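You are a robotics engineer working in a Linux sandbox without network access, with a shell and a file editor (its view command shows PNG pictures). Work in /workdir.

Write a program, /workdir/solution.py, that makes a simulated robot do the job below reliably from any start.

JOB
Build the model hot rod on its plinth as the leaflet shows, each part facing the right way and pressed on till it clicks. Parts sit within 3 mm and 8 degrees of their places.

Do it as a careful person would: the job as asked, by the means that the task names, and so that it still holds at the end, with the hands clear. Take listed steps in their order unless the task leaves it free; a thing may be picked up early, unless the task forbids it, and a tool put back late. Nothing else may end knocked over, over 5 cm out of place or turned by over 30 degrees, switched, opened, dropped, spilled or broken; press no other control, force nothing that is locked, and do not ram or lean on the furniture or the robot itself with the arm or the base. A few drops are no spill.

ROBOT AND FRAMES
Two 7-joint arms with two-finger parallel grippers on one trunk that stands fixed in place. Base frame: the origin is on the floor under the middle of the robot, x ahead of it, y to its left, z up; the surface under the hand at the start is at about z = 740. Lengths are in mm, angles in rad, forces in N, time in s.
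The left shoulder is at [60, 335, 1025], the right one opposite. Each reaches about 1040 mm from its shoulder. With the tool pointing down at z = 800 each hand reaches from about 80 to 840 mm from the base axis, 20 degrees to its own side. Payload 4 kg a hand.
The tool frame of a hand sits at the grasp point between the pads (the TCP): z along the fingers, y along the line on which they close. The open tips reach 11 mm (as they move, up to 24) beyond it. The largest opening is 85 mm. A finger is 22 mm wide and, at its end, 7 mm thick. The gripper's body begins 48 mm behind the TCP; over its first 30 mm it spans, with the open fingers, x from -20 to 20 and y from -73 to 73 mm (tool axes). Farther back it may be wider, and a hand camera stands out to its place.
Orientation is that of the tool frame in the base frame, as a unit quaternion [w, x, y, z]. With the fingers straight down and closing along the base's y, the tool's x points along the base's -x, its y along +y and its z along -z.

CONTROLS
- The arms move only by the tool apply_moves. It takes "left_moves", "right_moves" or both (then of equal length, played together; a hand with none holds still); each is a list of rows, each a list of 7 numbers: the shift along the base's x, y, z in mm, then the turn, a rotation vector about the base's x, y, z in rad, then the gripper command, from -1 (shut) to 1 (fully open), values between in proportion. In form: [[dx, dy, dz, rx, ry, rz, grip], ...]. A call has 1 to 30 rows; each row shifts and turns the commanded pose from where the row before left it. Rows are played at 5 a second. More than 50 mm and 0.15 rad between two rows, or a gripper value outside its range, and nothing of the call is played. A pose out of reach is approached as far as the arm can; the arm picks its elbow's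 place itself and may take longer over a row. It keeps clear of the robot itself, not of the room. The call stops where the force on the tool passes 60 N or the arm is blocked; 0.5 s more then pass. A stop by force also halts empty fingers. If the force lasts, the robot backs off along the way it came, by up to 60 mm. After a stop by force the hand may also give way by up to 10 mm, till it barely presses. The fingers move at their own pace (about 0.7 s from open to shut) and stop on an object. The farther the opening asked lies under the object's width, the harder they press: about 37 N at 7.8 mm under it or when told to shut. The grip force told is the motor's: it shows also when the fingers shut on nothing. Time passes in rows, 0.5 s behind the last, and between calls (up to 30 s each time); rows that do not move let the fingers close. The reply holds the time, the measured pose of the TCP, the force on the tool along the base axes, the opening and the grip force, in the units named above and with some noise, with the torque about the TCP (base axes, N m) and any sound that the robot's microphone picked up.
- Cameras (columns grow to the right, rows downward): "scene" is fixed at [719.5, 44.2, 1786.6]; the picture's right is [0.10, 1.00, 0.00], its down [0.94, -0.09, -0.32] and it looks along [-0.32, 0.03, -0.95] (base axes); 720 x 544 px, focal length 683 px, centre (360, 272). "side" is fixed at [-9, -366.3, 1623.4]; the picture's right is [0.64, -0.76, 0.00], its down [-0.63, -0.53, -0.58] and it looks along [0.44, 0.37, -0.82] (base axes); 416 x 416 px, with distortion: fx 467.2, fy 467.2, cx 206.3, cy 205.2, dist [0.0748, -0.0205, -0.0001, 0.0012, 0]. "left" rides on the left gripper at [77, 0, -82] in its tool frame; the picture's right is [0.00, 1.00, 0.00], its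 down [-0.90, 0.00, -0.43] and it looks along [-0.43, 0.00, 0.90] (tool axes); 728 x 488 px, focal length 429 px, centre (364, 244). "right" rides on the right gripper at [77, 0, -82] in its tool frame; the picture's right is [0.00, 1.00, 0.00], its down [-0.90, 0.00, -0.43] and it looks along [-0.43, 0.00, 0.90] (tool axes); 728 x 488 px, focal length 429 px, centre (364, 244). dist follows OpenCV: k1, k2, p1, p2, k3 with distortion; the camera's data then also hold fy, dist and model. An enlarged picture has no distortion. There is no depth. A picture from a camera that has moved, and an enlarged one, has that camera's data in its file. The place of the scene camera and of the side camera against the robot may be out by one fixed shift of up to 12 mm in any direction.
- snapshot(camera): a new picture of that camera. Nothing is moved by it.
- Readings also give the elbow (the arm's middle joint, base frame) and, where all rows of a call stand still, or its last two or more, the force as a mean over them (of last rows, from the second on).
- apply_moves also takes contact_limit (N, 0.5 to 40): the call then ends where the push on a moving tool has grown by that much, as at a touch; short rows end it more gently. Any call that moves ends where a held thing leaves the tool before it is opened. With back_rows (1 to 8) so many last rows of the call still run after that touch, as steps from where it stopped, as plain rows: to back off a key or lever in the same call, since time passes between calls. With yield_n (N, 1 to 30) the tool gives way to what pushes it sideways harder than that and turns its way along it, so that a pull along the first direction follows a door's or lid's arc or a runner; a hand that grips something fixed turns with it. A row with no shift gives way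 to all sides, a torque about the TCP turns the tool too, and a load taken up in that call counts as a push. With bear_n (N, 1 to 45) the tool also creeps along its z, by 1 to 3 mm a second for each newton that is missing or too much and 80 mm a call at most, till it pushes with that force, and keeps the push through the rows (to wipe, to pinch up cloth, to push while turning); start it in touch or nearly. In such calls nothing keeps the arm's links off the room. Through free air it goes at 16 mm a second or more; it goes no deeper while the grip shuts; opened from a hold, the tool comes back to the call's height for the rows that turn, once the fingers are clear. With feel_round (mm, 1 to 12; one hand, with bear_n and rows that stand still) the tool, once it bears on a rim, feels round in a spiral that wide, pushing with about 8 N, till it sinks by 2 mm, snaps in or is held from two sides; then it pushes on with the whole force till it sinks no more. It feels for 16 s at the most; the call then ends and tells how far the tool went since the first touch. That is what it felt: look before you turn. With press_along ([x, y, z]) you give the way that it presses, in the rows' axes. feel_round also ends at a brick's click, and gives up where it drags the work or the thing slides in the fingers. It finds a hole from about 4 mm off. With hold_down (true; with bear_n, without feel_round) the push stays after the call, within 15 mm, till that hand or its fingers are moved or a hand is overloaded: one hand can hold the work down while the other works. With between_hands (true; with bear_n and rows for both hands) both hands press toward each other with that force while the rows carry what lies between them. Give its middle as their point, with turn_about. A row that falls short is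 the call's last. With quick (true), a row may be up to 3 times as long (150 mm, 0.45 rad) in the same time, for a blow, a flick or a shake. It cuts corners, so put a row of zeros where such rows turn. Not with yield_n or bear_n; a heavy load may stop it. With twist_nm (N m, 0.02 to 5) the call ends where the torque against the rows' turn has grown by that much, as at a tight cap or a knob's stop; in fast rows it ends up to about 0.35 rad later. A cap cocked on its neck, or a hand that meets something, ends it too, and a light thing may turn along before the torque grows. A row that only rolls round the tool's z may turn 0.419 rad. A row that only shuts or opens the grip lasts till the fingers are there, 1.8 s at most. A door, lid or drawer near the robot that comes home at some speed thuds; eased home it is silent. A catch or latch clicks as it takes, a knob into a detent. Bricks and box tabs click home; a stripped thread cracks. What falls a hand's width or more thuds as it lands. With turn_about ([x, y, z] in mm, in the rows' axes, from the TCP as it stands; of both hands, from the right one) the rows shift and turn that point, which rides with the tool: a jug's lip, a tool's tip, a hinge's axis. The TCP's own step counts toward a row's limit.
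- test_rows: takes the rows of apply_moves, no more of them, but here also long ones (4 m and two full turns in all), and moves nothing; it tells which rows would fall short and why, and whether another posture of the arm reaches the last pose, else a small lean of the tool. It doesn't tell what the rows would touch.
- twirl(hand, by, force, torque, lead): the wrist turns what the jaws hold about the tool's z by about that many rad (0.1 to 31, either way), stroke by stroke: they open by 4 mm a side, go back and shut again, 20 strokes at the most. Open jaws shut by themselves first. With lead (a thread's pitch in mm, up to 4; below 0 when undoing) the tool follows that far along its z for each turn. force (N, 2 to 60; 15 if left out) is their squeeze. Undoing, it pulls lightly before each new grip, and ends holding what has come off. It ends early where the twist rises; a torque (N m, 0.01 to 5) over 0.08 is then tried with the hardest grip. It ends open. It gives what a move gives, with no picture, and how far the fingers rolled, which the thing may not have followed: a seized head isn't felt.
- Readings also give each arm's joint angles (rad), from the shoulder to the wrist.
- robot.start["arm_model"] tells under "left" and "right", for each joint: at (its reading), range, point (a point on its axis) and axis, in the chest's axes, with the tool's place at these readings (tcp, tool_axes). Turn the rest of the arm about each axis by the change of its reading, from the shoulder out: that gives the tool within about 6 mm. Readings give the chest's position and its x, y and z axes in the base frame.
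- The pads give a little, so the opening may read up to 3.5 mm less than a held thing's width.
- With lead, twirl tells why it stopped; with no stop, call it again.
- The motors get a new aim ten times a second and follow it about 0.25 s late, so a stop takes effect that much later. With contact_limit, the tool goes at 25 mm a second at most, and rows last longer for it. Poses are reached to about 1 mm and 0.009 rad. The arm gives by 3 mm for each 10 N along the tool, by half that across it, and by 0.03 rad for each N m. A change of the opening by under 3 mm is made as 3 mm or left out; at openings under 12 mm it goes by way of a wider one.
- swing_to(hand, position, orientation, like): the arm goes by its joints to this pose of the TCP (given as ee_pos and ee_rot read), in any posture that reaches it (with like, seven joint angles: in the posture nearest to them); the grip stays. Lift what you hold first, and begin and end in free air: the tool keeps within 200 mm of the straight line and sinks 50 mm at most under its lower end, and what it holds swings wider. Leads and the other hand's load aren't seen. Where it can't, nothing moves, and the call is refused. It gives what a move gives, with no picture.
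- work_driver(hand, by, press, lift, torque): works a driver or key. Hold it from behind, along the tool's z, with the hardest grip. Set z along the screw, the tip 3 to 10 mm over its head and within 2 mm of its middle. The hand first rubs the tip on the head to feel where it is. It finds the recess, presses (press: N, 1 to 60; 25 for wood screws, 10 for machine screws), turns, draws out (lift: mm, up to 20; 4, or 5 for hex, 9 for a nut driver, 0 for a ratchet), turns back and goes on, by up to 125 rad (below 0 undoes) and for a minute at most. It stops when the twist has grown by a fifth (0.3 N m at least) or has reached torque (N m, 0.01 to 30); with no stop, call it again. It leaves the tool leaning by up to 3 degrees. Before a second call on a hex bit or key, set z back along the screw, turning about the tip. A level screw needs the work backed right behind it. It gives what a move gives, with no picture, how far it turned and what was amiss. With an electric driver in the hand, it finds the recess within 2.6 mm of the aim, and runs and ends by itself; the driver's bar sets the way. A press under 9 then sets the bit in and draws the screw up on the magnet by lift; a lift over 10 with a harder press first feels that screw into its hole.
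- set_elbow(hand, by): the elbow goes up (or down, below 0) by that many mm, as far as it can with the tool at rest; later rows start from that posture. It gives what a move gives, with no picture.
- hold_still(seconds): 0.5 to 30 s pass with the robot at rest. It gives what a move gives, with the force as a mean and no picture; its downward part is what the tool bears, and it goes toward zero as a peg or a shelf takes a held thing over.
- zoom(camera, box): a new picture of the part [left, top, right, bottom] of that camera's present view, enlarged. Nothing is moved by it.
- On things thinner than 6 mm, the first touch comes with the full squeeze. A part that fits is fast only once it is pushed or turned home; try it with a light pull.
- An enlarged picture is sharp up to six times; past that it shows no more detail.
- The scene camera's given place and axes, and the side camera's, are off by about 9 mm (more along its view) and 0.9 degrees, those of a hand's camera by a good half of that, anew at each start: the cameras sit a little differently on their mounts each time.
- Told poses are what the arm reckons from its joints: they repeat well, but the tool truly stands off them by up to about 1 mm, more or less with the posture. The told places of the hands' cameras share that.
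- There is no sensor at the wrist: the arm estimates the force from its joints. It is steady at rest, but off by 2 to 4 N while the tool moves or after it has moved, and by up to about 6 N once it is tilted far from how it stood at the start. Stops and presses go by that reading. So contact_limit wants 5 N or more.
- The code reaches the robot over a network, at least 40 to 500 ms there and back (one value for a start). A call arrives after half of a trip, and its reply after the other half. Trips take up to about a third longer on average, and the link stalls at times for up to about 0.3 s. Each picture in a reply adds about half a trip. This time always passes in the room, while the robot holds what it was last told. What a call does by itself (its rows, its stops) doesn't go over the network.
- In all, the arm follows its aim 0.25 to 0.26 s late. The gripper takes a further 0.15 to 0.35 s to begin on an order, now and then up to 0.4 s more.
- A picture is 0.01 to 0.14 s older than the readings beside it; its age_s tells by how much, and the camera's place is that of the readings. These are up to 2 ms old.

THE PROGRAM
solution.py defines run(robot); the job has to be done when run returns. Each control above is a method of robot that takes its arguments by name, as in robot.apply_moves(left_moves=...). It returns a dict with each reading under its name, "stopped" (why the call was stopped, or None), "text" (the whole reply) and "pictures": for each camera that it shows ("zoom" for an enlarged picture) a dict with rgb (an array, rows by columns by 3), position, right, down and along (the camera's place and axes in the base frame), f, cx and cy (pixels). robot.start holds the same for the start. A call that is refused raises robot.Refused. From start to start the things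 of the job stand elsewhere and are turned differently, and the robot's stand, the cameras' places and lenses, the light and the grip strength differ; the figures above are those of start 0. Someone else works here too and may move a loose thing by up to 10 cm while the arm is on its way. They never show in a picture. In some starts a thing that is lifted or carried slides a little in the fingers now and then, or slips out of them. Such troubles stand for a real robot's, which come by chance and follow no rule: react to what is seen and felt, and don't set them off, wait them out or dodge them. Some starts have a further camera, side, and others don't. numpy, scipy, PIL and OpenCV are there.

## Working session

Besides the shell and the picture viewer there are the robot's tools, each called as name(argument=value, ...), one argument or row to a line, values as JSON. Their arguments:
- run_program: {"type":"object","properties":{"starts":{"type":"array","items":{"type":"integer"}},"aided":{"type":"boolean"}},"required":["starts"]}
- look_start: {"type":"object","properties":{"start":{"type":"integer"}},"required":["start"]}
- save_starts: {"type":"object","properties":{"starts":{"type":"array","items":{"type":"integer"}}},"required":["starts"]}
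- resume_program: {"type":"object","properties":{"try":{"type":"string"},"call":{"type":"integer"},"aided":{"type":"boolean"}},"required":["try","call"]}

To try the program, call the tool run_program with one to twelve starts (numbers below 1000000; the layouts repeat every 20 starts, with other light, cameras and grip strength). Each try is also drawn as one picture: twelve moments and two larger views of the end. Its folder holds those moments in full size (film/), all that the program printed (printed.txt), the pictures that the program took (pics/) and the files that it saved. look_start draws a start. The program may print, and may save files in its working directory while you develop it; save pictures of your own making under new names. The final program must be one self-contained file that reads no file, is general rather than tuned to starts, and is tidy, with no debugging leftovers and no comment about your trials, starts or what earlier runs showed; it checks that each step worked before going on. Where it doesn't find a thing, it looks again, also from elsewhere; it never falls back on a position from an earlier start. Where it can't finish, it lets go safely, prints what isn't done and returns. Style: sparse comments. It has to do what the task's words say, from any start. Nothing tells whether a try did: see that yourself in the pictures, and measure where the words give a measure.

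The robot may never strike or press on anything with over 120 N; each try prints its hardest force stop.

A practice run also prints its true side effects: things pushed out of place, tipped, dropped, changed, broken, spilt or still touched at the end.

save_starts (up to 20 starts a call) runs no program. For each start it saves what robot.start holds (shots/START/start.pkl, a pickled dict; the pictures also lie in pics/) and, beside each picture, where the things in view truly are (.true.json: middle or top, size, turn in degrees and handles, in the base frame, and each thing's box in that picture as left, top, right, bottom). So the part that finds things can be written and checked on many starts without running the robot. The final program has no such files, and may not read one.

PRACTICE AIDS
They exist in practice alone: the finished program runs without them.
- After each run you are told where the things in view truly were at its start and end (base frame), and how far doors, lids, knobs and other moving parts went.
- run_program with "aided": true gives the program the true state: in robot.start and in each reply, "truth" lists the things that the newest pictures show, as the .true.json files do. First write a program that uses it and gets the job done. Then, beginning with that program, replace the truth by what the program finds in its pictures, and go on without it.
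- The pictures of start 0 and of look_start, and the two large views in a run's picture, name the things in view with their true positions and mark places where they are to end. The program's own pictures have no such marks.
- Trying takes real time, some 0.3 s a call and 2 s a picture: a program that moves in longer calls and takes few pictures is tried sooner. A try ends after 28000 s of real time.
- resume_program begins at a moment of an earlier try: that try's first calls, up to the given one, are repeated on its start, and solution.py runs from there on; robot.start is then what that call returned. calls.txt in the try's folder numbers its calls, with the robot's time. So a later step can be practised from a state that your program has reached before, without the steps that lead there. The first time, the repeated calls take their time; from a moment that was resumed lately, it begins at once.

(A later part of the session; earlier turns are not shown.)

```bash
cd /workdir; cat src/c_vision.py src/c_zcolour.py src/d_gripper.py src/e_arm.py
```

```text
# ---------------------------------------------------------------- pictures

def sample(image, uv):
    """The image at pixel positions of shape (rows, columns, 2); zero outside it."""
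    return cv2.remap(image, np.ascontiguousarray(uv, np.float32), None, cv2.INTER_LINEAR)


def saturate(contrast):
    return contrast / (contrast + 0.035)


def contrast_along(field, normal):
    nx, ny = normal[:, :1], normal[:, 1:]
    return np.sqrt(np.maximum(field[..., 0] * (nx * nx - ny * ny) + field[..., 1] * 2 * nx * ny, 0))


class View:
    """A picture, the pose of its camera, and the solids that stand in the way in it."""

    def __init__(self, picture, correction=np.eye(4)):
        U, _, Vt = np.linalg.svd(np.array([picture[k] for k in ('right', 'down', 'along')], float).T)
        self.told = pose(picture['position'], U @ Vt)
        self.T = self.told @ correction
        self.rgb, self.f = np.ascontiguousarray(picture['rgb']), picture['f']
        self.middle = np.array([picture['cx'], picture['cy']]) - 0.5
        self.size = np.array(self.rgb.shape[1::-1])
        self.blockers = []
        self.levels = {}

    @property
    def eye(self):
        return self.T[:3, 3]

    @cached_property
    def softened(self):
        return cv2.GaussianBlur(self.rgb, (0, 0), self.f / 430)

    @cached_property
    def wood(self):
        """The colour that the table has round each 16th pixel."""
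        pixels = np.float32(self.softened[::16, ::16])
        warmth, green, _ = np.moveaxis(tints(pixels, self.hand.wood), -1, 0)
        weight = np.float32((abs(warmth) < 0.075) & (abs(green) < 0.04) & (self.free[::16, ::16] > 0))[..., None]
        spread = 25 * self.f / 16 / np.linalg.norm(self.on_level(self.size / 2, TABLE) - self.eye).clip(100, 600)
        sums = cv2.GaussianBlur(np.dstack([pixels * weight, weight]), (0, 0), spread)
        usual = self.hand.wood * np.median(pixels) / self.hand.wood.mean()
        return np.float32((sums[..., :3] + 0.02 * usual) / (sums[..., 3:] + 0.02))

    def colours(self, uv):
        return tints(sample(self.softened, uv), sample(self.wood, np.clip(uv, 0, self.size - 17) / 16))

    def project(self, points):
        q = (points - self.eye) @ self.T[:3, :3]
        depth = np.maximum(q[..., 2], 1.0)
        return q[..., :2] * (self.f / depth)[..., None] + self.middle, depth

    def rays(self, uv):
        xy = (np.asarray(uv, float) - self.middle) / self.f
        return unit(np.concatenate([xy, np.ones_like(xy[..., :1])], -1) @ self.T[:3, :3].T)

    def on_level(self, uv, z):
        rays = self.rays(uv)
        return self.eye + rays * ((z - self.eye[2]) / np.minimum(rays[..., 2:], -1e-3))

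    def shows(self, points, border=3):
        uv, _ = self.project(points)
        seen = ((uv > border) & (uv < self.size - 1 - border)).all(1)
        for solid, T in self.blockers:
            k, back = np.flatnonzero(seen), inverse(T)
            if len(k):
                seen[k] = ~solid.hides(apply(back, points[k]), apply(back, self.eye))
        return seen

    def behind(self, blockers):
        """The same view with more solids in the way."""
        view = copy(self)
        view.blockers = self.blockers + list(blockers)
        view.__dict__.pop('free', None)
        return view

    @cached_property
    def free(self):
        """255 where no blocker is in the way."""
        free = np.full(self.rgb.shape[:2], 255, np.uint8)
        for solid, T in self.blockers:
            for piece in solid.pieces:
                uv, depth = self.project(apply(T, piece))
                if depth.min() > 15:
                    cv2.fillConvexPoly(free, cv2.convexHull(uv.astype(np.int32)), 0)
        return cv2.erode(free, np.ones((15, 15)))

    def edge_field(self, level):
        """Squared relative contrast at double its direction's angle, at 1 / 2**level of the size."""
        if level not in self.levels:
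            image = self.rgb.astype(np.float32)
            for _ in range(level):
                image = cv2.pyrDown(image)
            image = cv2.GaussianBlur(image, (0, 0), 0.5 if level else 0.8)
            gx, gy = (cv2.Scharr(image, -1, *d, scale=1 / 32) for d in ((1, 0), (0, 1)))
            light = cv2.GaussianBlur(image.mean(2), (0, 0), 2.0) + 0.15 * image.mean() + 4
            field = np.dstack([(gx * gx - gy * gy).sum(2), 2 * (gx * gy).sum(2)])
            self.levels[level] = field / (light * light)[..., None]
        return self.levels[level]

    def edge_lines(self, points, tangents):
        """Pixel, image normal, and the world direction (in px per mm) that moves the edge along it."""
        uv, depth = self.project(points)
        along = unit(self.project(points + 0.1 * tangents)[0] - uv)
        normal = np.stack([-along[..., 1], along[..., 0]], -1)
        lean = -(normal * (uv - self.middle)).sum(-1) / self.f
        way = np.concatenate([normal, lean[..., None]], -1) @ self.T[:3, :3].T
        return uv, normal, way * (self.f / depth)[..., None]


def stitched(tiles):
    """Two rows of two pictures as one, with their exposures evened out."""
    def ratio(a, b):
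        return np.median((a.mean((1, 2)) + 1) / (b.mean((1, 2)) + 1))

    (a, b), (c, d) = tiles
    b = b * ratio(a[:, -2:], b[:, :2])
    c = c * ratio(a[-2:].swapaxes(0, 1), c[:2].swapaxes(0, 1))
    d = d * np.sqrt(ratio(c[:, -2:], d[:, :2]) * ratio(b[-2:].swapaxes(0, 1), d[:2].swapaxes(0, 1)))
    return np.vstack([np.hstack([a, b]), np.hstack([c, d])]).clip(0, 255).astype(np.uint8)


def visible_edges(view, shape, T):
    k = shape.seen_edges(apply(inverse(T), view.eye))
    return k[view.shows(apply(T, shape.edge_points[k]))]


def slide_onto(view, shape, T, reach):
    """The shift of the shape across the line of sight, within reach, that suits the picture best."""
    k = visible_edges(view, shape, T)
    if len(k) < 10:
        return np.zeros(3)
    uv, normal, way = view.edge_lines(apply(T, shape.edge_points[k]), shape.tangents[k] @ T[:3, :3].T)
    scale = np.linalg.norm(way, axis=1).mean()
    level = int(np.clip(np.log2(reach * scale / 10), 0, 3))
    steps = np.arange(-np.ceil(reach * scale / 2 ** level), np.ceil(reach * scale / 2 ** level) + 1)
    shifts = np.stack(np.meshgrid(steps, steps), -1).reshape(-1, 2)
    field = sample(view.edge_field(level), uv[:, None] / 2 ** level + shifts)
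    scores = shape.lengths[k] @ saturate(contrast_along(field, normal))
    return view.T[:3, :2] @ shifts[scores.argmax()] * 2 ** level / scale


class Matches:
    """The strongest image edges that lie within reach (mm) of each visible edge point of a shape."""

    def __init__(self, views, shape, T, reach, every=1):
        self.pivot = apply(T, shape.centre)
        found = [self.search(view, shape, T, reach, every) for view in views]
        self.index, self.ways, self.offsets, self.strengths, self.pixels = map(np.concatenate, zip(*found))
        self.lengths = shape.lengths[self.index] * every
        arms = apply(T, shape.edge_points[self.index]) - self.pivot
        self.jacobian = np.hstack([self.ways, np.cross(arms, self.ways)]).astype(np.float32)

    @staticmethod
    def search(view, shape, T, reach, every):
        k = visible_edges(view, shape, T)[::every]
        if not len(k):
            return k, np.zeros((0, 3)), np.zeros((0, 3)), np.zeros((0, 3)), np.zeros(0)
        uv, normal, way = view.edge_lines(apply(T, shape.edge_points[k]), shape.tangents[k] @ T[:3, :3].T)
        scale = np.linalg.norm(way, axis=1, keepdims=True)
        span = max(1.5 * reach * scale.mean(), 3)
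        level = int(np.clip(np.log2(span / 7), 0, 3))
        steps = np.arange(-np.ceil(span / 2 ** level) - 1, np.ceil(span / 2 ** level) + 2)
        field = sample(view.edge_field(level), uv[:, None] / 2 ** level + steps[:, None] * normal[:, None])
        contrast = contrast_along(field, normal)
        before, here, after = contrast[:, :-2], contrast[:, 1:-1], contrast[:, 2:]
        at = steps[1:-1] + np.clip(0.5 * (after - before) / np.maximum(2 * here - before - after, 1e-6), -1, 1)
        strength = np.where((here >= before) & (here > after), saturate(here), 0)
        best = np.arange(len(k))[:, None], np.argsort(-strength, axis=1)[:, :3]
        return k, way / scale, np.float32(at[best] * 2 ** level / scale), strength[best], 2 ** level / scale[:, 0]

    def nearest(self, steps, width):
        """For each step of the pose and each point: the offset of the edge it suits best, and how well."""
        width = np.float32(np.hypot(width, 0.55 * self.pixels))[:, None]
        misses = self.offsets - (np.float32(steps) @ self.jacobian.T)[..., None]
        suits = self.strengths * np.exp(-0.5 * np.minimum((misses / width) ** 2, 60))
        return self.offsets[np.arange(len(self.index)), suits.argmax(-1)], suits.max(-1)

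    def support(self):
        """How well each edge point is borne out by the picture, from 0 to 1."""
        return self.nearest(np.zeros(6), 0.3)[1]

    def information(self):
        return (self.jacobian.T * (self.lengths * self.support())) @ self.jacobian


def fit(views, shape, T, reaches=(3, 1.5, 0.8), stiffness=np.zeros((6, 6)), home=None, starts=24, every=1):
    """Moves the shape onto the pictures' edges, from several starts; stiffness (6x6) holds it to the pose home."""
    home = T if home is None else home
    scale = np.repeat([1, 0.6 * shape.radius], 3)
    draws = np.random.default_rng(0).normal(size=(starts, 6)) * (np.arange(starts) > 0)[:, None]
    for reach in reaches:
        m = Matches(views, shape, T, reach, every)
        away = np.r_[apply(home, shape.centre) - m.pivot, turn_vector(home[:3, :3] @ T[:3, :3].T)]
        spread = np.linalg.inv(np.diag((2.5 * scale / reach) ** 2) + stiffness / 10)
        steps = draws[:starts if reach > 1 else 1] @ np.linalg.cholesky(spread).T
        products = (m.jacobian[:, :, None] * m.jacobian[:, None]).reshape(-1, 36)
        damping = np.diag(0.5 * scale ** 2)
        for width in reach * np.array([0.35, 0.3, 0.25, 0.2, 0.2]):
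            offsets, suits = m.nearest(steps, width)
            w = np.float32(m.lengths * suits)
            H = (w @ products).reshape(-1, 6, 6) + stiffness + damping
            g = (w * offsets) @ m.jacobian + stiffness @ away + steps @ damping
            steps = np.linalg.solve(H, g[..., None])[..., 0]
        strain = np.einsum('ki,ij,kj->k', steps - away, stiffness, steps - away)
        T = nudged(T, steps[(m.nearest(steps, 0.2 * reach)[1] @ m.lengths - 0.5 * strain).argmax()], m.pivot)
    return T


def edge_support(views, shape, T):
    """Mean support of the shape's visible edges, and how many mm of them show."""
    m = Matches(views, shape, T, 0.8)
    return m.lengths @ m.support() / max(m.lengths.sum(), 1.0), m.lengths.sum()


# Warmth, greenness and log brightness against the wood: mean, spread, and the cost of another colour.
PAINTS = {
    'wood': ((0, 0.005, -0.1), (0.025, 0.02, 0.6), 0),
    'steel': ((-0.135, -0.02, 0), (0.04, 0.025, 0.7), 0.1),
    'glass': ((-0.19, -0.01, 0), (0.06, 0.03, 0.6), 0.3),
    'black': ((-0.14, -0.025, -1.0), (0.06, 0.03, 0.4), 0.5),
    'grille': ((-0.12, -0.02, -0.5), (0.07, 0.03, 0.8), 0.6),
    'white': ((-0.125, -0.02, 0.3), (0.04, 0.02, 0.4), 0.5),
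    'cream': ((-0.06, 0.01, 0.35), (0.035, 0.015, 0.4), 0.15),
    'orange': ((0.22, -0.04, -0.2), (0.08, 0.025, 0.6), 0.5),
    'blue': ((-0.42, -0.09, -0.1), (0.12, 0.04, 0.7), 0.5),
    'brass': ((0.2, 0.07, -0.3), (0.08, 0.025, 0.8), 0.5),
    'yellow': ((0.25, 0.11, -0.1), (0.09, 0.035, 0.6), 0.5),
    'green': ((-0.13, 0.17, -0.5), (0.08, 0.06, 0.6), 0.5),
    'red': ((0.35, -0.18, -0.8), (0.15, 0.07, 0.8), 0.5)}
COLOUR_WEIGHT = 0.12


def tints(rgb, wood):
    q = (rgb + np.float32(4)) / np.float32(wood + 4)
    total = q.sum(-1)
    return np.stack([(q[..., 0] - q[..., 2]) / total, 1.5 * q[..., 1] / total - 0.5, np.log(total / 3)], -1)


def likeness(colours, paint):
    mean, spread, _ = PAINTS[paint]
    return np.exp(-0.5 * (((colours - np.float32(mean)) / np.float32(spread)) ** 2).sum(-1))


def paint_evidence(colours, paint):
    """From about 1 where the colours are those of the paint to below 0 where they are not."""
    if paint not in PAINTS:
        return np.zeros(colours.shape[:-1], np.float32)
    own, cost = likeness(colours, paint), PAINTS[paint][2]
    return (1 + cost) * own / (own + likeness(colours, 'wood') + 0.1) - cost


def paint_support(views, shape, T):
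    """Mean evidence for the paints of the shape's visible faces, and how many square mm of them show."""
    total = area = 0.0
    for view in views:
        k, areas = shape.seen_spots(apply(inverse(T), view.eye))
        points = apply(T, shape.spots[k])
        seen = view.shows(points)
        if seen.any():
            paints, areas = shape.spot_paints[k[seen]], areas[seen]
            colours = view.colours(view.project(points[seen])[0][None])[0]
            total += sum(areas[paints == p] @ paint_evidence(colours[paints == p], p) for p in set(paints))
            area += areas.sum()
    return total / max(area, 1.0), area


# ---------------------------------------------------------------- the gripper

DOWN = np.diag([-1.0, 1.0, -1.0])
CAMERA = pose((76.6, 0, -82.0), frame((-np.sin(0.4451), 0, np.cos(0.4451)), (-1, 0, 0)))


def tip_reach(opening):
    """How far beyond the TCP the finger tips stand at this opening."""
    return np.sqrt(57.5 ** 2 - (opening / 2 - 5.7) ** 2) - 33.0


def link(a, b, half_width, radius):
    return np.vstack([rod((-half_width, *p), (half_width, *p), radius, 8) for p in (a, b)])


@lru_cache(None)
def gripper(opening):
    """The hand as a solid in its tool frame; the two pads come first."""
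    y, tip = opening / 2, tip_reach(opening)
    swing = 0.8 * (1 - opening / 85)
    knuckle, joint = (y + 7.5, tip - 44.5), (y + 25.5, tip - 51)
    crank = (30.6 + 31.7 * np.cos(swing - 0.117), -83.5 + 31.7 * np.sin(swing - 0.117))
    finger = [box(11, (y, y + 7.5), (tip - 37.5, tip)),
              box(7.5, (y + 7, y + 13), (tip - 38, tip - 5)),
              link(knuckle, joint, 13.5, 6.5),
              link(knuckle, (13.2, -77.5), 17, 6.5),
              link(joint, crank, 16, 6.5),
              link(crank, (30.6, -83.5), 7, 8)]
    body = [np.vstack([box(15, 22, (-49, -48)), box(20, 43, (-102, -78))]),
            lathe((0, 0, 0), Z, [(-100, 39), (-180, 39), (-215, 47), (-300, 47)], 12),
            box((-57, -30), 19, (-123, -83)),
            np.vstack([box((64, 99), 18, (-118, -83)), box((35, 36), 6, (-130, -116))]),
            box((30, 77), 47, (-172, -133))]
    return Solid([piece * [1, side, 1] for piece in finger for side in (1, -1)] + body)


@lru_cache(None)
def fingers(opening):
    """What the hand's own camera can see of it."""
    return Solid(gripper(opening).pieces[:13])


def hand_spheres(opening):
    """Rows of x, y, z and radius that cover the hand."""
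    y, tip = opening / 2, tip_reach(opening)
    sides = [(0, y + 6, tip - 9, 15), (0, y + 7, tip - 28, 16), (0, y + 16, tip - 48, 23),
             (0, 52, -74, 29), (55, 24, -152, 35)]
    return np.array([(x, s * y, z, r) for x, y, z, r in sides for s in (1, -1)] + [
        (0, 0, -72, 33), (0, 0, -120, 44), (0, 0, -170, 46), (-42, 0, -103, 30), (81, 0, -100, 29)])


# ---------------------------------------------------------------- the arms

def reading_pose(reading, hand):
    w, x, y, z = reading[hand + '_ee_rot']
    return pose(reading[hand + '_ee_pos'], Rotation.from_quat([x, y, z, w]).as_matrix())


class Arm:
    """Kinematics of one arm, for many postures at once."""

    def __init__(self, start, hand):
        model = start['arm_model'][hand]
        chest = pose(start['chest position'], np.array(start['chest axes']).T)
        self.at, self.limits = np.array(model['at']), np.array(model['range'])[:, 1]
        self.lower = np.array(model['range'])[:, 0]
        self.points = apply(chest, model['point'])
        self.axes = unit(np.array(model['axis']) @ chest[:3, :3].T)
        self.tool = chest @ pose(model['tcp'], frame(*np.array(model['tool_axes'])[[2, 1]]))
        self.skews = np.cross(np.eye(3), self.axes[:, None])

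    def forward(self, q):
        """Tool poses, and a point and the direction of each joint's axis."""
        angles = (np.atleast_2d(q) - self.at)[..., None, None]
        turns = np.eye(3) + np.sin(angles) * self.skews + (1 - np.cos(angles)) * (self.skews @ self.skews)
        n = len(angles)
        R, p = np.broadcast_to(np.eye(3), (n, 3, 3)), np.zeros((n, 3))
        points, axes = np.empty((n, 7, 3)), np.empty((n, 7, 3))
        for j in range(7):
            points[:, j], axes[:, j] = R @ self.points[j] + p, R @ self.axes[j]
            R = R @ turns[:, j]
            p = points[:, j] - R @ self.points[j]
        T = np.tile(np.eye(4), (n, 1, 1))
        T[:, :3, :3], T[:, :3, 3] = R @ self.tool[:3, :3], R @ self.tool[:3, 3] + p
        return T, points, axes

    def margin(self, q):
        """How far the joint nearest to its end is from it."""
        return np.minimum(self.limits - q, q - self.lower).min(-1)

    def solve(self, goals, q, rounds=25, ease=0.0):
        """Postures near the seeds q that reach the goals, and whether they do."""
        q = np.array(q, float)
        for k in range(rounds + 1):
            T, points, axes = self.forward(q)
            twist = Rotation.from_matrix(goals[..., :3, :3] @ T[:, :3, :3].transpose(0, 2, 1)).as_rotvec()
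            error = np.c_[(goals[..., :3, 3] - T[:, :3, 3]) / 300, twist]
            if k == rounds or (not ease and abs(error).max() < 1e-3):
                return q, np.linalg.norm(error, axis=1) < 6e-3
            Jt = np.concatenate([np.cross(axes, T[:, None, :3, 3] - points) / 300, axes], 2)
            J = Jt.transpose(0, 2, 1)
            back = Jt @ np.linalg.inv(J @ Jt + 2e-3 * np.eye(6))
            drift = ease * self.easing(q) if k < rounds - 4 else np.zeros_like(q)
            step = drift + (back @ (error - (J @ drift[..., None])[..., 0])[..., None])[..., 0]
            q += step / np.maximum(1, abs(step).max(1, keepdims=True) / 0.5)
            q = np.clip(q, self.lower + 0.02, self.limits - 0.02)

    def easing(self, q):
        """The way out of the joints' ends and toward an upright elbow."""
        push = np.maximum(0.6 - (q - self.lower), 0) - np.maximum(0.6 - (self.limits - q), 0)
        push[:, 2] -= 0.15 * q[:, 2]
        return push
```

```bash
cd /workdir; cat src/f_hand.py src/g_layout.py
```

```text
# ---------------------------------------------------------------- the hands

STIFFNESS = 1.9  # N/mm, of an arm that presses on something


class Trouble(Exception):
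    """A step did not go as planned."""


class NoWay(Trouble):
    """An arm cannot get to where it is wanted."""


class Hemmed(NoWay):
    """A part cannot be taken where it lies."""


class Lost(Trouble):
    """A part cannot be found."""


class Unclear(Trouble):
    """A picture does not show how a part is held."""


class Hand:
    """One arm with its gripper and camera."""

    def __init__(self, cell, name):
        self.cell, self.name, self.arm = cell, name, Arm(cell.reading, name)
        self.side = 1 if name == 'left' else -1
        self.correction, self.wood = np.eye(4), None
        self.command, self.refused = 85.0, []
        self.held, self.hold, self.width = None, None, 0.0
        self.seeds = np.random.default_rng(1).uniform(self.arm.lower, self.arm.limits, (400, 7))
        self.seeds[:, 1] = abs(self.seeds[:, 1]) * 0.6
        self.seeds[:, 0] *= 0.4
        self.seeds[:, 2] *= 0.5

    @property
    def other(self):
        return self.cell.hands[HANDS[self.side > 0]]

    @property
    def T(self):
        return reading_pose(self.cell.reading, self.name)

    @property
    def q(self):
        return np.array(self.cell.reading[self.name + '_joint angles'])

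    @property
    def opening(self):
        return float(np.clip(self.cell.reading[self.name + '_grip_width'], 0, 85))

    @property
    def force(self):
        return np.array(self.cell.reading[self.name + '_ft_force'])

    @property
    def is_empty(self):
        return self.opening < max(self.width - 8, 1.5)

    @property
    def load(self):
        return [(self.held.kind.shape, self.T @ self.hold)] if self.held else []

    @property
    def own_spheres(self):
        """Spheres round the hand and its load, in the tool frame."""
        spheres = hand_spheres(self.opening)
        if self.held:
            shape = self.held.kind.shape
            spheres = np.vstack([spheres, np.r_[apply(self.hold, shape.centre), shape.radius]])
        return spheres

    def spheres(self, q):
        """Centres and radii of spheres round the hand, its load and the arm, for each posture."""
        T, joints, _ = self.arm.forward(q)
        local = self.own_spheres
        links = [joints[:, a] + t * (joints[:, b] - joints[:, a])
                 for a, b, n in ((6, 5, 2), (5, 3, 6), (3, 1, 6)) for t in np.arange(n) / n]
        centres = local[:, :3] @ T[:, :3, :3].transpose(0, 2, 1) + T[:, None, :3, 3]
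        radii = np.r_[local[:, 3], 44, 48, 58, [50] * 5, 66, [52] * 5]
        return np.concatenate([centres, np.stack(links, 1)], 1), radii

    def clearance(self, q, low=False, other_q=None):
        """Room to the things and to the other arm; in low postures the hand itself is among the things."""
        centres, radii = self.spheres(q)
        room = self.cell.room(centres, 30 if low else CLUTTER) - radii
        theirs, their_radii = self.other.spheres(self.other.q if other_q is None else other_q)
        apart = np.linalg.norm(centres[:, :, None] - theirs.reshape(-1, 3), axis=3) - np.tile(their_radii, len(theirs))
        barred = [80 * np.linalg.norm(q - posture, axis=1) - 10 for posture in self.refused]
        return np.min([room[:, -12 if low else 0:].min(1), (apart.min(2) - radii).min(1), *barred], 0)

    def strain(self, q):
        """What speaks against a posture: joints near their ends, a straight arm, a low elbow, a flipped wrist, a long way."""
        elbow = self.arm.forward(q)[1][:, 3]
        return (40 * np.maximum(0.45 - self.arm.margin(q), 0) ** 2 + 3 * np.maximum(0.7 - q[:, 3], 0)
                + np.maximum(1330 - elbow[:, 2], 0) / 120 + np.maximum(230 - self.side * elbow[:, 1], 0) / 80
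                + 3 * np.clip(0.25 - q[:, 5], 0, 0.5) + 0.12 * abs(q - self.q).sum(1))

    def postures(self, goals, seeds=8, room=8, low=False, other_q=None):
        """For each tool pose the easiest clear posture and its strain (inf if there is none)."""
        goals = np.reshape(goals, (-1, 4, 4))
        starts = np.vstack([self.q, self.seeds[:seeds - 1]])
        q, reached = self.arm.solve(np.repeat(goals, seeds, 0), np.tile(starts, (len(goals), 1)), 30, ease=0.35)
        cost = np.full(len(q), np.inf)
        k = np.flatnonzero(reached & (self.arm.margin(q) > 0.08))
        if len(k):
            cost[k] = np.where(self.clearance(q[k], low, other_q) > room, self.strain(q[k]), np.inf)
        best = np.arange(len(goals)) * seeds + cost.reshape(-1, seeds).argmin(1)
        return q[best], cost[best]

    def above(self, tools):
        """The tool poses, each raised into free air."""
        local, raised, lifts = self.own_spheres, np.array(tools), np.arange(0, 260, 10)
        centres = local[:, :3] @ raised[:, :3, :3].transpose(0, 2, 1) + raised[:, None, :3, 3]
        free = (self.cell.room(centres + lifts[:, None, None, None] * Z) - local[:, 3]).min(2) > 12
        raised[:, 2, 3] += lifts[np.where(free.any(0), free.argmax(0), -1)]
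        return raised

    def access(self, tools, backs, other_q=None):
        """For tool poses among the things: postures in free air and down there, and their strain."""
        low, strain = self.postures(tools, low=True, other_q=other_q)
        entries = np.array(tools)
        entries[:, :3, 3] += backs
        high, reached = self.arm.solve(self.above(entries), low)
        reached &= (self.arm.margin(high) > 0.08) & (self.clearance(high, other_q=other_q) > 6)
        return high, low, np.where(reached & (abs(high - low).max(1) < 1), strain, np.inf)

    def is_clear(self, a, b, room):
        """Whether the swing between two postures keeps its distance, less so near its ends."""
        q = np.linspace(a, b, int(abs(b - a).max() / 0.05) + 3)
        found = self.clearance(q)
        tool = self.spheres(q)[0][:, :2].mean(1)
        allowed = [found[k] - 3 + 0.15 * np.linalg.norm(tool - tool[k], axis=1) for k in (0, -1)]
        return bool((found >= np.minimum(room, np.minimum(*allowed))).all())

    def detours(self, ends):
        """Postures to pass through: the ends drawn back in several ways, and others at random."""
        ways = np.array([(-30, 0, 70), (-80, 0, 150), (0, 120, 30), (-120, 100, 220), (-60, 260, 120)]) * (1, self.side, 1)
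        goals = np.array([shifted(T, way) for T in self.arm.forward(ends)[0] for way in ways])
        drawn, reached = self.arm.solve(goals, np.repeat(ends, len(ways), 0))
        scatter = np.random.default_rng(0).normal(size=(50, 7)) * np.linspace(0.3, 1, 50)[:, None]
        others = ends.mean(0) + scatter * [0.6, 0.5, 0.6, 0.5, 1, 1, 0.5]
        return np.vstack([drawn[reached], np.clip(others, self.arm.lower + 0.2, self.arm.limits - 0.2)])

    def route(self, goal, room=25):
        """Postures that lead to the goal, the goal last."""
        ends = np.array([self.q, goal])
        if self.is_clear(*ends, room):
            return [goal]
        vias = self.detours(ends)
        stops, clear = np.vstack([ends, vias[self.clearance(vias) > room]]), set()
        lengths = np.linalg.norm((stops[:, None] - stops) * [1, 1, 1, 1, 0.6, 0.6, 0.3], axis=2) + 0.2
        while (after := dijkstra(lengths, indices=1, return_predecessors=True)[1])[0] >= 0:
            path = [0]
            while path[-1] != 1 and ((leg := (path[-1], after[path[-1]])) in clear or self.is_clear(*stops[list(leg)], room)):
                clear.add(leg)
                path.append(leg[1])
            if path[-1] == 1:
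                return stops[path[1:]]
            lengths[leg] = lengths[leg[::-1]] = 0
        raise NoWay(f'no clear way for the {self.name} arm')

    def swing(self, goal, splits=2):
        T = self.arm.forward(goal)[0][0]
        path = self.arm.forward(np.linspace(self.q, goal, 9))[0][:, :3, 3]
        if splits == 0 or np.linalg.norm(path - np.linspace(path[0], path[-1], 9), axis=1).max() < 60:
            x, y, z, w = Rotation.from_matrix(T[:3, :3]).as_quat()
            try:
                stopped = self.cell.call('swing_to', hand=self.name, position=T[:3, 3].tolist(),
                                         orientation=[w, x, y, z], like=goal.tolist())['stopped']
                if stopped:
                    raise Trouble(f'the {self.name} arm was stopped: {stopped}')
                return
            except self.cell.robot.Refused:
                if splits == 0:
                    self.refused.append((self.q + goal) / 2)
                    raise
        self.swing((self.q + goal) / 2, splits - 1)
        self.swing(goal, splits - 1)

    def travel(self, goal):
        """Goes to a posture through free air, by another way where a swing is refused."""
        for _ in range(4):
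            with suppress(self.cell.robot.Refused):
                for stop in self.route(goal):
                    self.swing(stop)
                return
            note('refused', self.refused[-1], goal)
        raise NoWay(f'the {self.name} arm finds no way')

    def rows(self, shift, twist=np.zeros(3), step=30.0, count=1):
        n = int(max(count, np.ceil(np.linalg.norm(shift) / step), np.ceil(np.linalg.norm(twist) / 0.12)))
        return [(np.r_[shift, twist] / n).tolist() + [self.command / 42.5 - 1]] * n

    def play(self, rows, **options):
        while True:
            reply = self.cell.call('apply_moves', **{self.name + '_moves': rows[:30]}, **options)
            rows = rows[30:]
            if reply['stopped'] or not rows:
                return reply

    def move(self, T, step=30.0, **options):
        """Goes to a tool pose in a straight line."""
        now = self.T
        twist = turn_vector(T[:3, :3] @ now[:3, :3].T)
        return self.play(self.rows(T[:3, 3] - now[:3, 3], twist, step), **options)

    def glide(self, T, touch=None):
        """A straight move that has to arrive; with touch it gives up at that much contact."""
        reply = self.move(T, **({'contact_limit': touch} if touch else {}))
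        if reply['stopped'] or gap(self.T, T)[0] > 4:
            raise Trouble(f'the {self.name} hand did not get through: {reply["stopped"] or "out of reach"}')

    def shift(self, by, step=30.0, **options):
        return self.play(self.rows(np.asarray(by, float), step=step), **options)

    def feed(self, goal, way, unloaded, force):
        """Moves along a way toward a pose till the push reaches a force; gives how far short of it the hand stays."""
        if (short := (goal[:3, 3] - self.T[:3, 3]) @ way) > 5:
            self.shift((short + 1) * way, step=1.0, contact_limit=6)
        for _ in range(25):
            short = (goal[:3, 3] - self.T[:3, 3]) @ way
            if short < 1.2 or (unloaded - self.force) @ way > force:
                break
            self.shift(1.8 * way, step=0.9)
        note('fed', short, self.T[:3, 3] - goal[:3, 3], self.force)
        return short

    def withdraw(self):
        """Rises into free air; an empty hand first takes its weight off and backs out along its fingers."""
        if self.force[2] > 15:
            self.shift(self.force[2] / STIFFNESS * Z, step=5.0)
        if not self.held and self.above([self.T])[0, 2, 3] > self.T[2, 3] + 15:
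            self.move(self.T @ pose(-40 * Z), step=10.0)
        self.move(self.above([self.T])[0])

    def set_opening(self, opening):
        self.command = float(np.clip(opening, 0, 85))
        return self.play(self.rows(np.zeros(3), count=3))

    def zoom(self, point, radius, tiles):
        """The view round a point, put together from tiles x tiles enlarged pictures."""
        wide = self.cell.robot.start['pictures'][self.name]
        size = np.array(wide['rgb'].shape[1::-1])
        q = apply(inverse(self.T @ CAMERA @ self.correction), point)
        eighths = np.clip(np.ceil(16 * wide['f'] * radius / q[2] / size[1] / tiles), 1, 8 // tiles)
        tile = (size * eighths / 8).astype(int)
        middle = wide['f'] * q[:2] / q[2] + [wide['cx'], wide['cy']]
        corner = np.clip(middle - tile * tiles / 2, 0, size - tile * tiles).astype(int)
        boxes = [[np.r_[corner + tile * (i, j), corner + tile * (i + 1, j + 1)].tolist() for i in range(tiles)]
                 for j in range(tiles)]
        grid = [[self.cell.robot.zoom(camera=self.name, box=b)['pictures']['zoom'] for b in row] for row in boxes]
        return grid[0][0] if tiles == 1 else dict(grid[0][0], rgb=stitched([[p['rgb'] for p in row] for row in grid]))

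    def look(self, point=None, radius=None, tiles=1, settle=True):
        """A picture from this hand: the whole view, or enlarged round a point."""
        if settle:
            self.cell.call('hold_still', seconds=0.5)
        if point is None:
            picture = self.cell.robot.snapshot(camera=self.name)['pictures'][self.name]
        else:
            picture = self.zoom(point, radius, tiles)
        view = View(picture, self.correction)
        view.hand, view.tool = self, self.T
        view.blockers = [(fingers(round(self.opening)), self.T), (gripper(round(self.other.opening)), self.other.T)]
        return view

    def go_any(self, goals):
        """Travels to the easiest of these tool poses, if there is one."""
        q, cost = self.postures(np.array(goals), seeds=5, room=25)
        for k in np.argsort(cost)[:3]:
            if cost[k] < 9:
                try:
                    self.travel(q[k])
                    return True
                except NoWay:
                    continue
        return False

    def go_view(self, point, direction, distance, rolls=(0, 0.4, -0.4, np.pi), high=0.1):
        """Takes the camera to where it sees the point along the direction, high in its picture."""
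        eye, axes = point - distance * unit(direction), frame(direction, X)
        return self.go_any([pose(eye, axes @ turn(roll * Z) @ turn(-high * X)) @ inverse(CAMERA) for roll in rolls])

    def park(self):
        place = np.array([300, 450 * self.side, 1030])
        if np.linalg.norm(self.T[:3, 3] - place) > 20:
            self.go_any([pose(place, turn(a * Z) @ DOWN) for a in np.arange(8) * np.pi / 4])


# ---------------------------------------------------------------- finding the big things

def table_grid(middle, half, cell):
    spans = [m + np.arange(-h, h + cell, cell) for m, h in zip(middle, half)]
    return np.stack(np.meshgrid(*spans, indexing='ij'), -1)


def on_grid(view, image, grid, z):
    return sample(image, view.project(np.dstack([grid, np.full(grid.shape[:2], z)]))[0])


def level_edges(views, grid, z):
    """Edge directions (at the double angle) on which the pictures agree at this height."""
    total, count = 0, 0
    for view in views:
        image = on_grid(view, view.softened, grid, z).astype(np.float32)
        valid = cv2.erode(on_grid(view, view.free, grid, z), np.ones((5, 5))) > 0
        gx, gy = (cv2.Scharr(image, -1, *d, scale=1 / 32) for d in ((0, 1), (1, 0)))
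        field = np.dstack([(gx * gx - gy * gy).sum(2), 2 * (gx * gy).sum(2)])
        size = np.linalg.norm(field, axis=2) + 1e-6
        weight = saturate(0.4 * np.sqrt(size) / (image.mean(2) + 15)) * valid / size
        total, count = total + field * weight[..., None], count + valid
    return cv2.GaussianBlur(np.float32(total / (count[..., None] + 0.3)), (0, 0), 1.3)


def sweep(views, shape, middle, half, degrees, count, cell=3.0):
    """The likeliest upright poses of a big shape within a patch of the table, by its level edges."""
    k = shape.seen_edges(np.array([-900.0, 0, 3000]))
    k = k[abs(shape.tangents[k, 2]) < 0.1]
    heights = (shape.edge_points[k, 2] / 8).round() * 8
    reach = int(np.linalg.norm(shape.corners[:, :2], axis=1).max() / cell) + 2
    grid = table_grid(middle, np.add(half, reach * cell), cell)
    scores = 0
    for height in np.unique(heights):
        level = k[heights == height]
        if shape.lengths[level].sum() < 0.06 * shape.lengths[k].sum():
            continue
        field, found = level_edges(views, grid, TABLE + shape.edge_points[level, 2].mean()), []
        for yaw in np.radians(degrees):
            R = turn(yaw * Z)
            cells = (shape.edge_points[level] @ R.T / cell).round().astype(int) + reach
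            angle = 2 * np.arctan2(*(shape.tangents[level] @ R.T).T[1::-1])
            kernel = np.zeros((2 * reach + 1, 2 * reach + 1, 2), np.float32)
            weights = -np.c_[np.cos(angle), np.sin(angle)] * shape.lengths[level, None]
            np.add.at(kernel, (cells[:, 0], cells[:, 1]), weights)
            found.append(cv2.matchTemplate(field, kernel, cv2.TM_CCORR))
        scores = scores + np.array(found)
    poses = []
    for _ in range(count):
        a, i, j = np.unravel_index(scores.argmax(), scores.shape)
        poses.append(pose((*grid[i + reach, j + reach], TABLE), turn(np.radians(degrees[a]) * Z)))
        scores[max(a - 3, 0):a + 4, max(i - 8, 0):i + 9, max(j - 8, 0):j + 9] = -np.inf
    return poses


def springs(shifts, turns, R=np.eye(3)):
    """The stiffness for a fit in which a pose is trusted to so many mm and rad, in the axes R."""
    axes = np.kron(np.eye(2), R)
    return axes @ np.diag(10 / np.r_[shifts * np.ones(3), turns * np.ones(3)] ** 2) @ axes.T


ON_TABLE = springs((50, 50, 0.6), (0.002, 0.002, 1))


def best_of(found):
    return max(found, key=lambda pair: pair[0])


def best_fit(views, shape, guesses):
    """The support and the pose of the guess that fits the pictures best."""
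    fitted = [fit(views, shape, T, (8, 3, 1.5), ON_TABLE, starts=8) for T in guesses]
    return best_of((firm(*edge_support(views, shape, T)), T) for T in fitted)


def firm(support, length):
    return support * length / (length + 200)


def rough_fit(view, shape, T):
    """Where a shape is according to a camera that may still be out by a centimetre."""
    T = shifted(T, slide_onto(view, shape, T, 14))
    return fit([view], shape, T, (6, 3, 1.5), springs(6, (0.012, 0.012, 0.05)), starts=12, every=2)


def share_shown(view, shape, T):
    return view.shows(apply(T, shape.edge_points[::10])).mean()


def rough_support(views, shape, T):
    found = [edge_support([view], shape, rough_fit(view, shape, T))
             for view in views if share_shown(view, shape, T) > 0.3]
    return sum(s * length for s, length in found) / (sum(length for _, length in found) + 200)


def carried(arm):
    """The step of a point at the end of this arm, for a step at its root."""
    return np.block([[np.eye(3), np.cross(arm, np.eye(3))], [np.zeros((3, 3)), np.eye(3)]])


def calibrate(views, T):
    """Finds how each hand's camera sits on its mount, and the plinth's pose, from views of the chassis."""
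    hands = list({view.hand.name: view.hand for view in views}.values())
    for rough in (True, False, False):
        pivot, rows = apply(T, CHASSIS.centre), []
        for view in views:
            view.T = view.told @ view.hand.correction
            own = rough_fit(view, CHASSIS, T) if rough else fit([view], CHASSIS, T, (2, 0.8), springs(3, 0.008))
            seen = np.r_[apply(own, CHASSIS.centre) - pivot, turn_vector(own[:3, :3] @ T[:3, :3].T)]
            J = np.hstack([np.eye(6)] + [-carried(pivot - view.eye) @ np.kron(np.eye(2), view.T[:3, :3])
                                         * (hand is view.hand) for hand in hands])
            slip = carried(pivot - view.tool[:3, 3]) * np.repeat([0.5, 0.0012], 3)
            noise = np.linalg.inv(Matches([view], CHASSIS, own, 0.8).information() / 30 + springs(60, 0.2))
            rows.append((J, np.linalg.inv(noise + slip @ slip.T + np.diag([0, 0, 0, 1e-5, 1e-5, 0])), seen))
        prior = np.r_[0, 0, 10, 1e7, 1e7, 0, np.tile(np.repeat([0.05, 1e4], 3), len(hands))]
        away = np.r_[0, 0, TABLE - T[2, 3], np.cross(T[:3, 2], Z), -np.ravel(
            [np.r_[hand.correction[:3, 3], turn_vector(hand.correction[:3, :3])] for hand in hands])]
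        trust = np.ones(len(rows))
        for _ in range(6):
            H = np.diag(prior) + sum(t * J.T @ W @ J for t, (J, W, _) in zip(trust, rows))
            step = np.linalg.solve(H, prior * away + sum(t * J.T @ W @ seen for t, (J, W, seen) in zip(trust, rows)))
            trust = [1 / (1 + (seen - J @ step) @ W @ (seen - J @ step) / 12) for J, W, seen in rows]
        T = nudged(T, step[:6], pivot)
        for hand, own in zip(hands, step[6:].reshape(-1, 6)):
            hand.correction = hand.correction @ pose(own[:3], turn(own[3:]))
    return T, [seen - J @ step for J, W, seen in rows]
```

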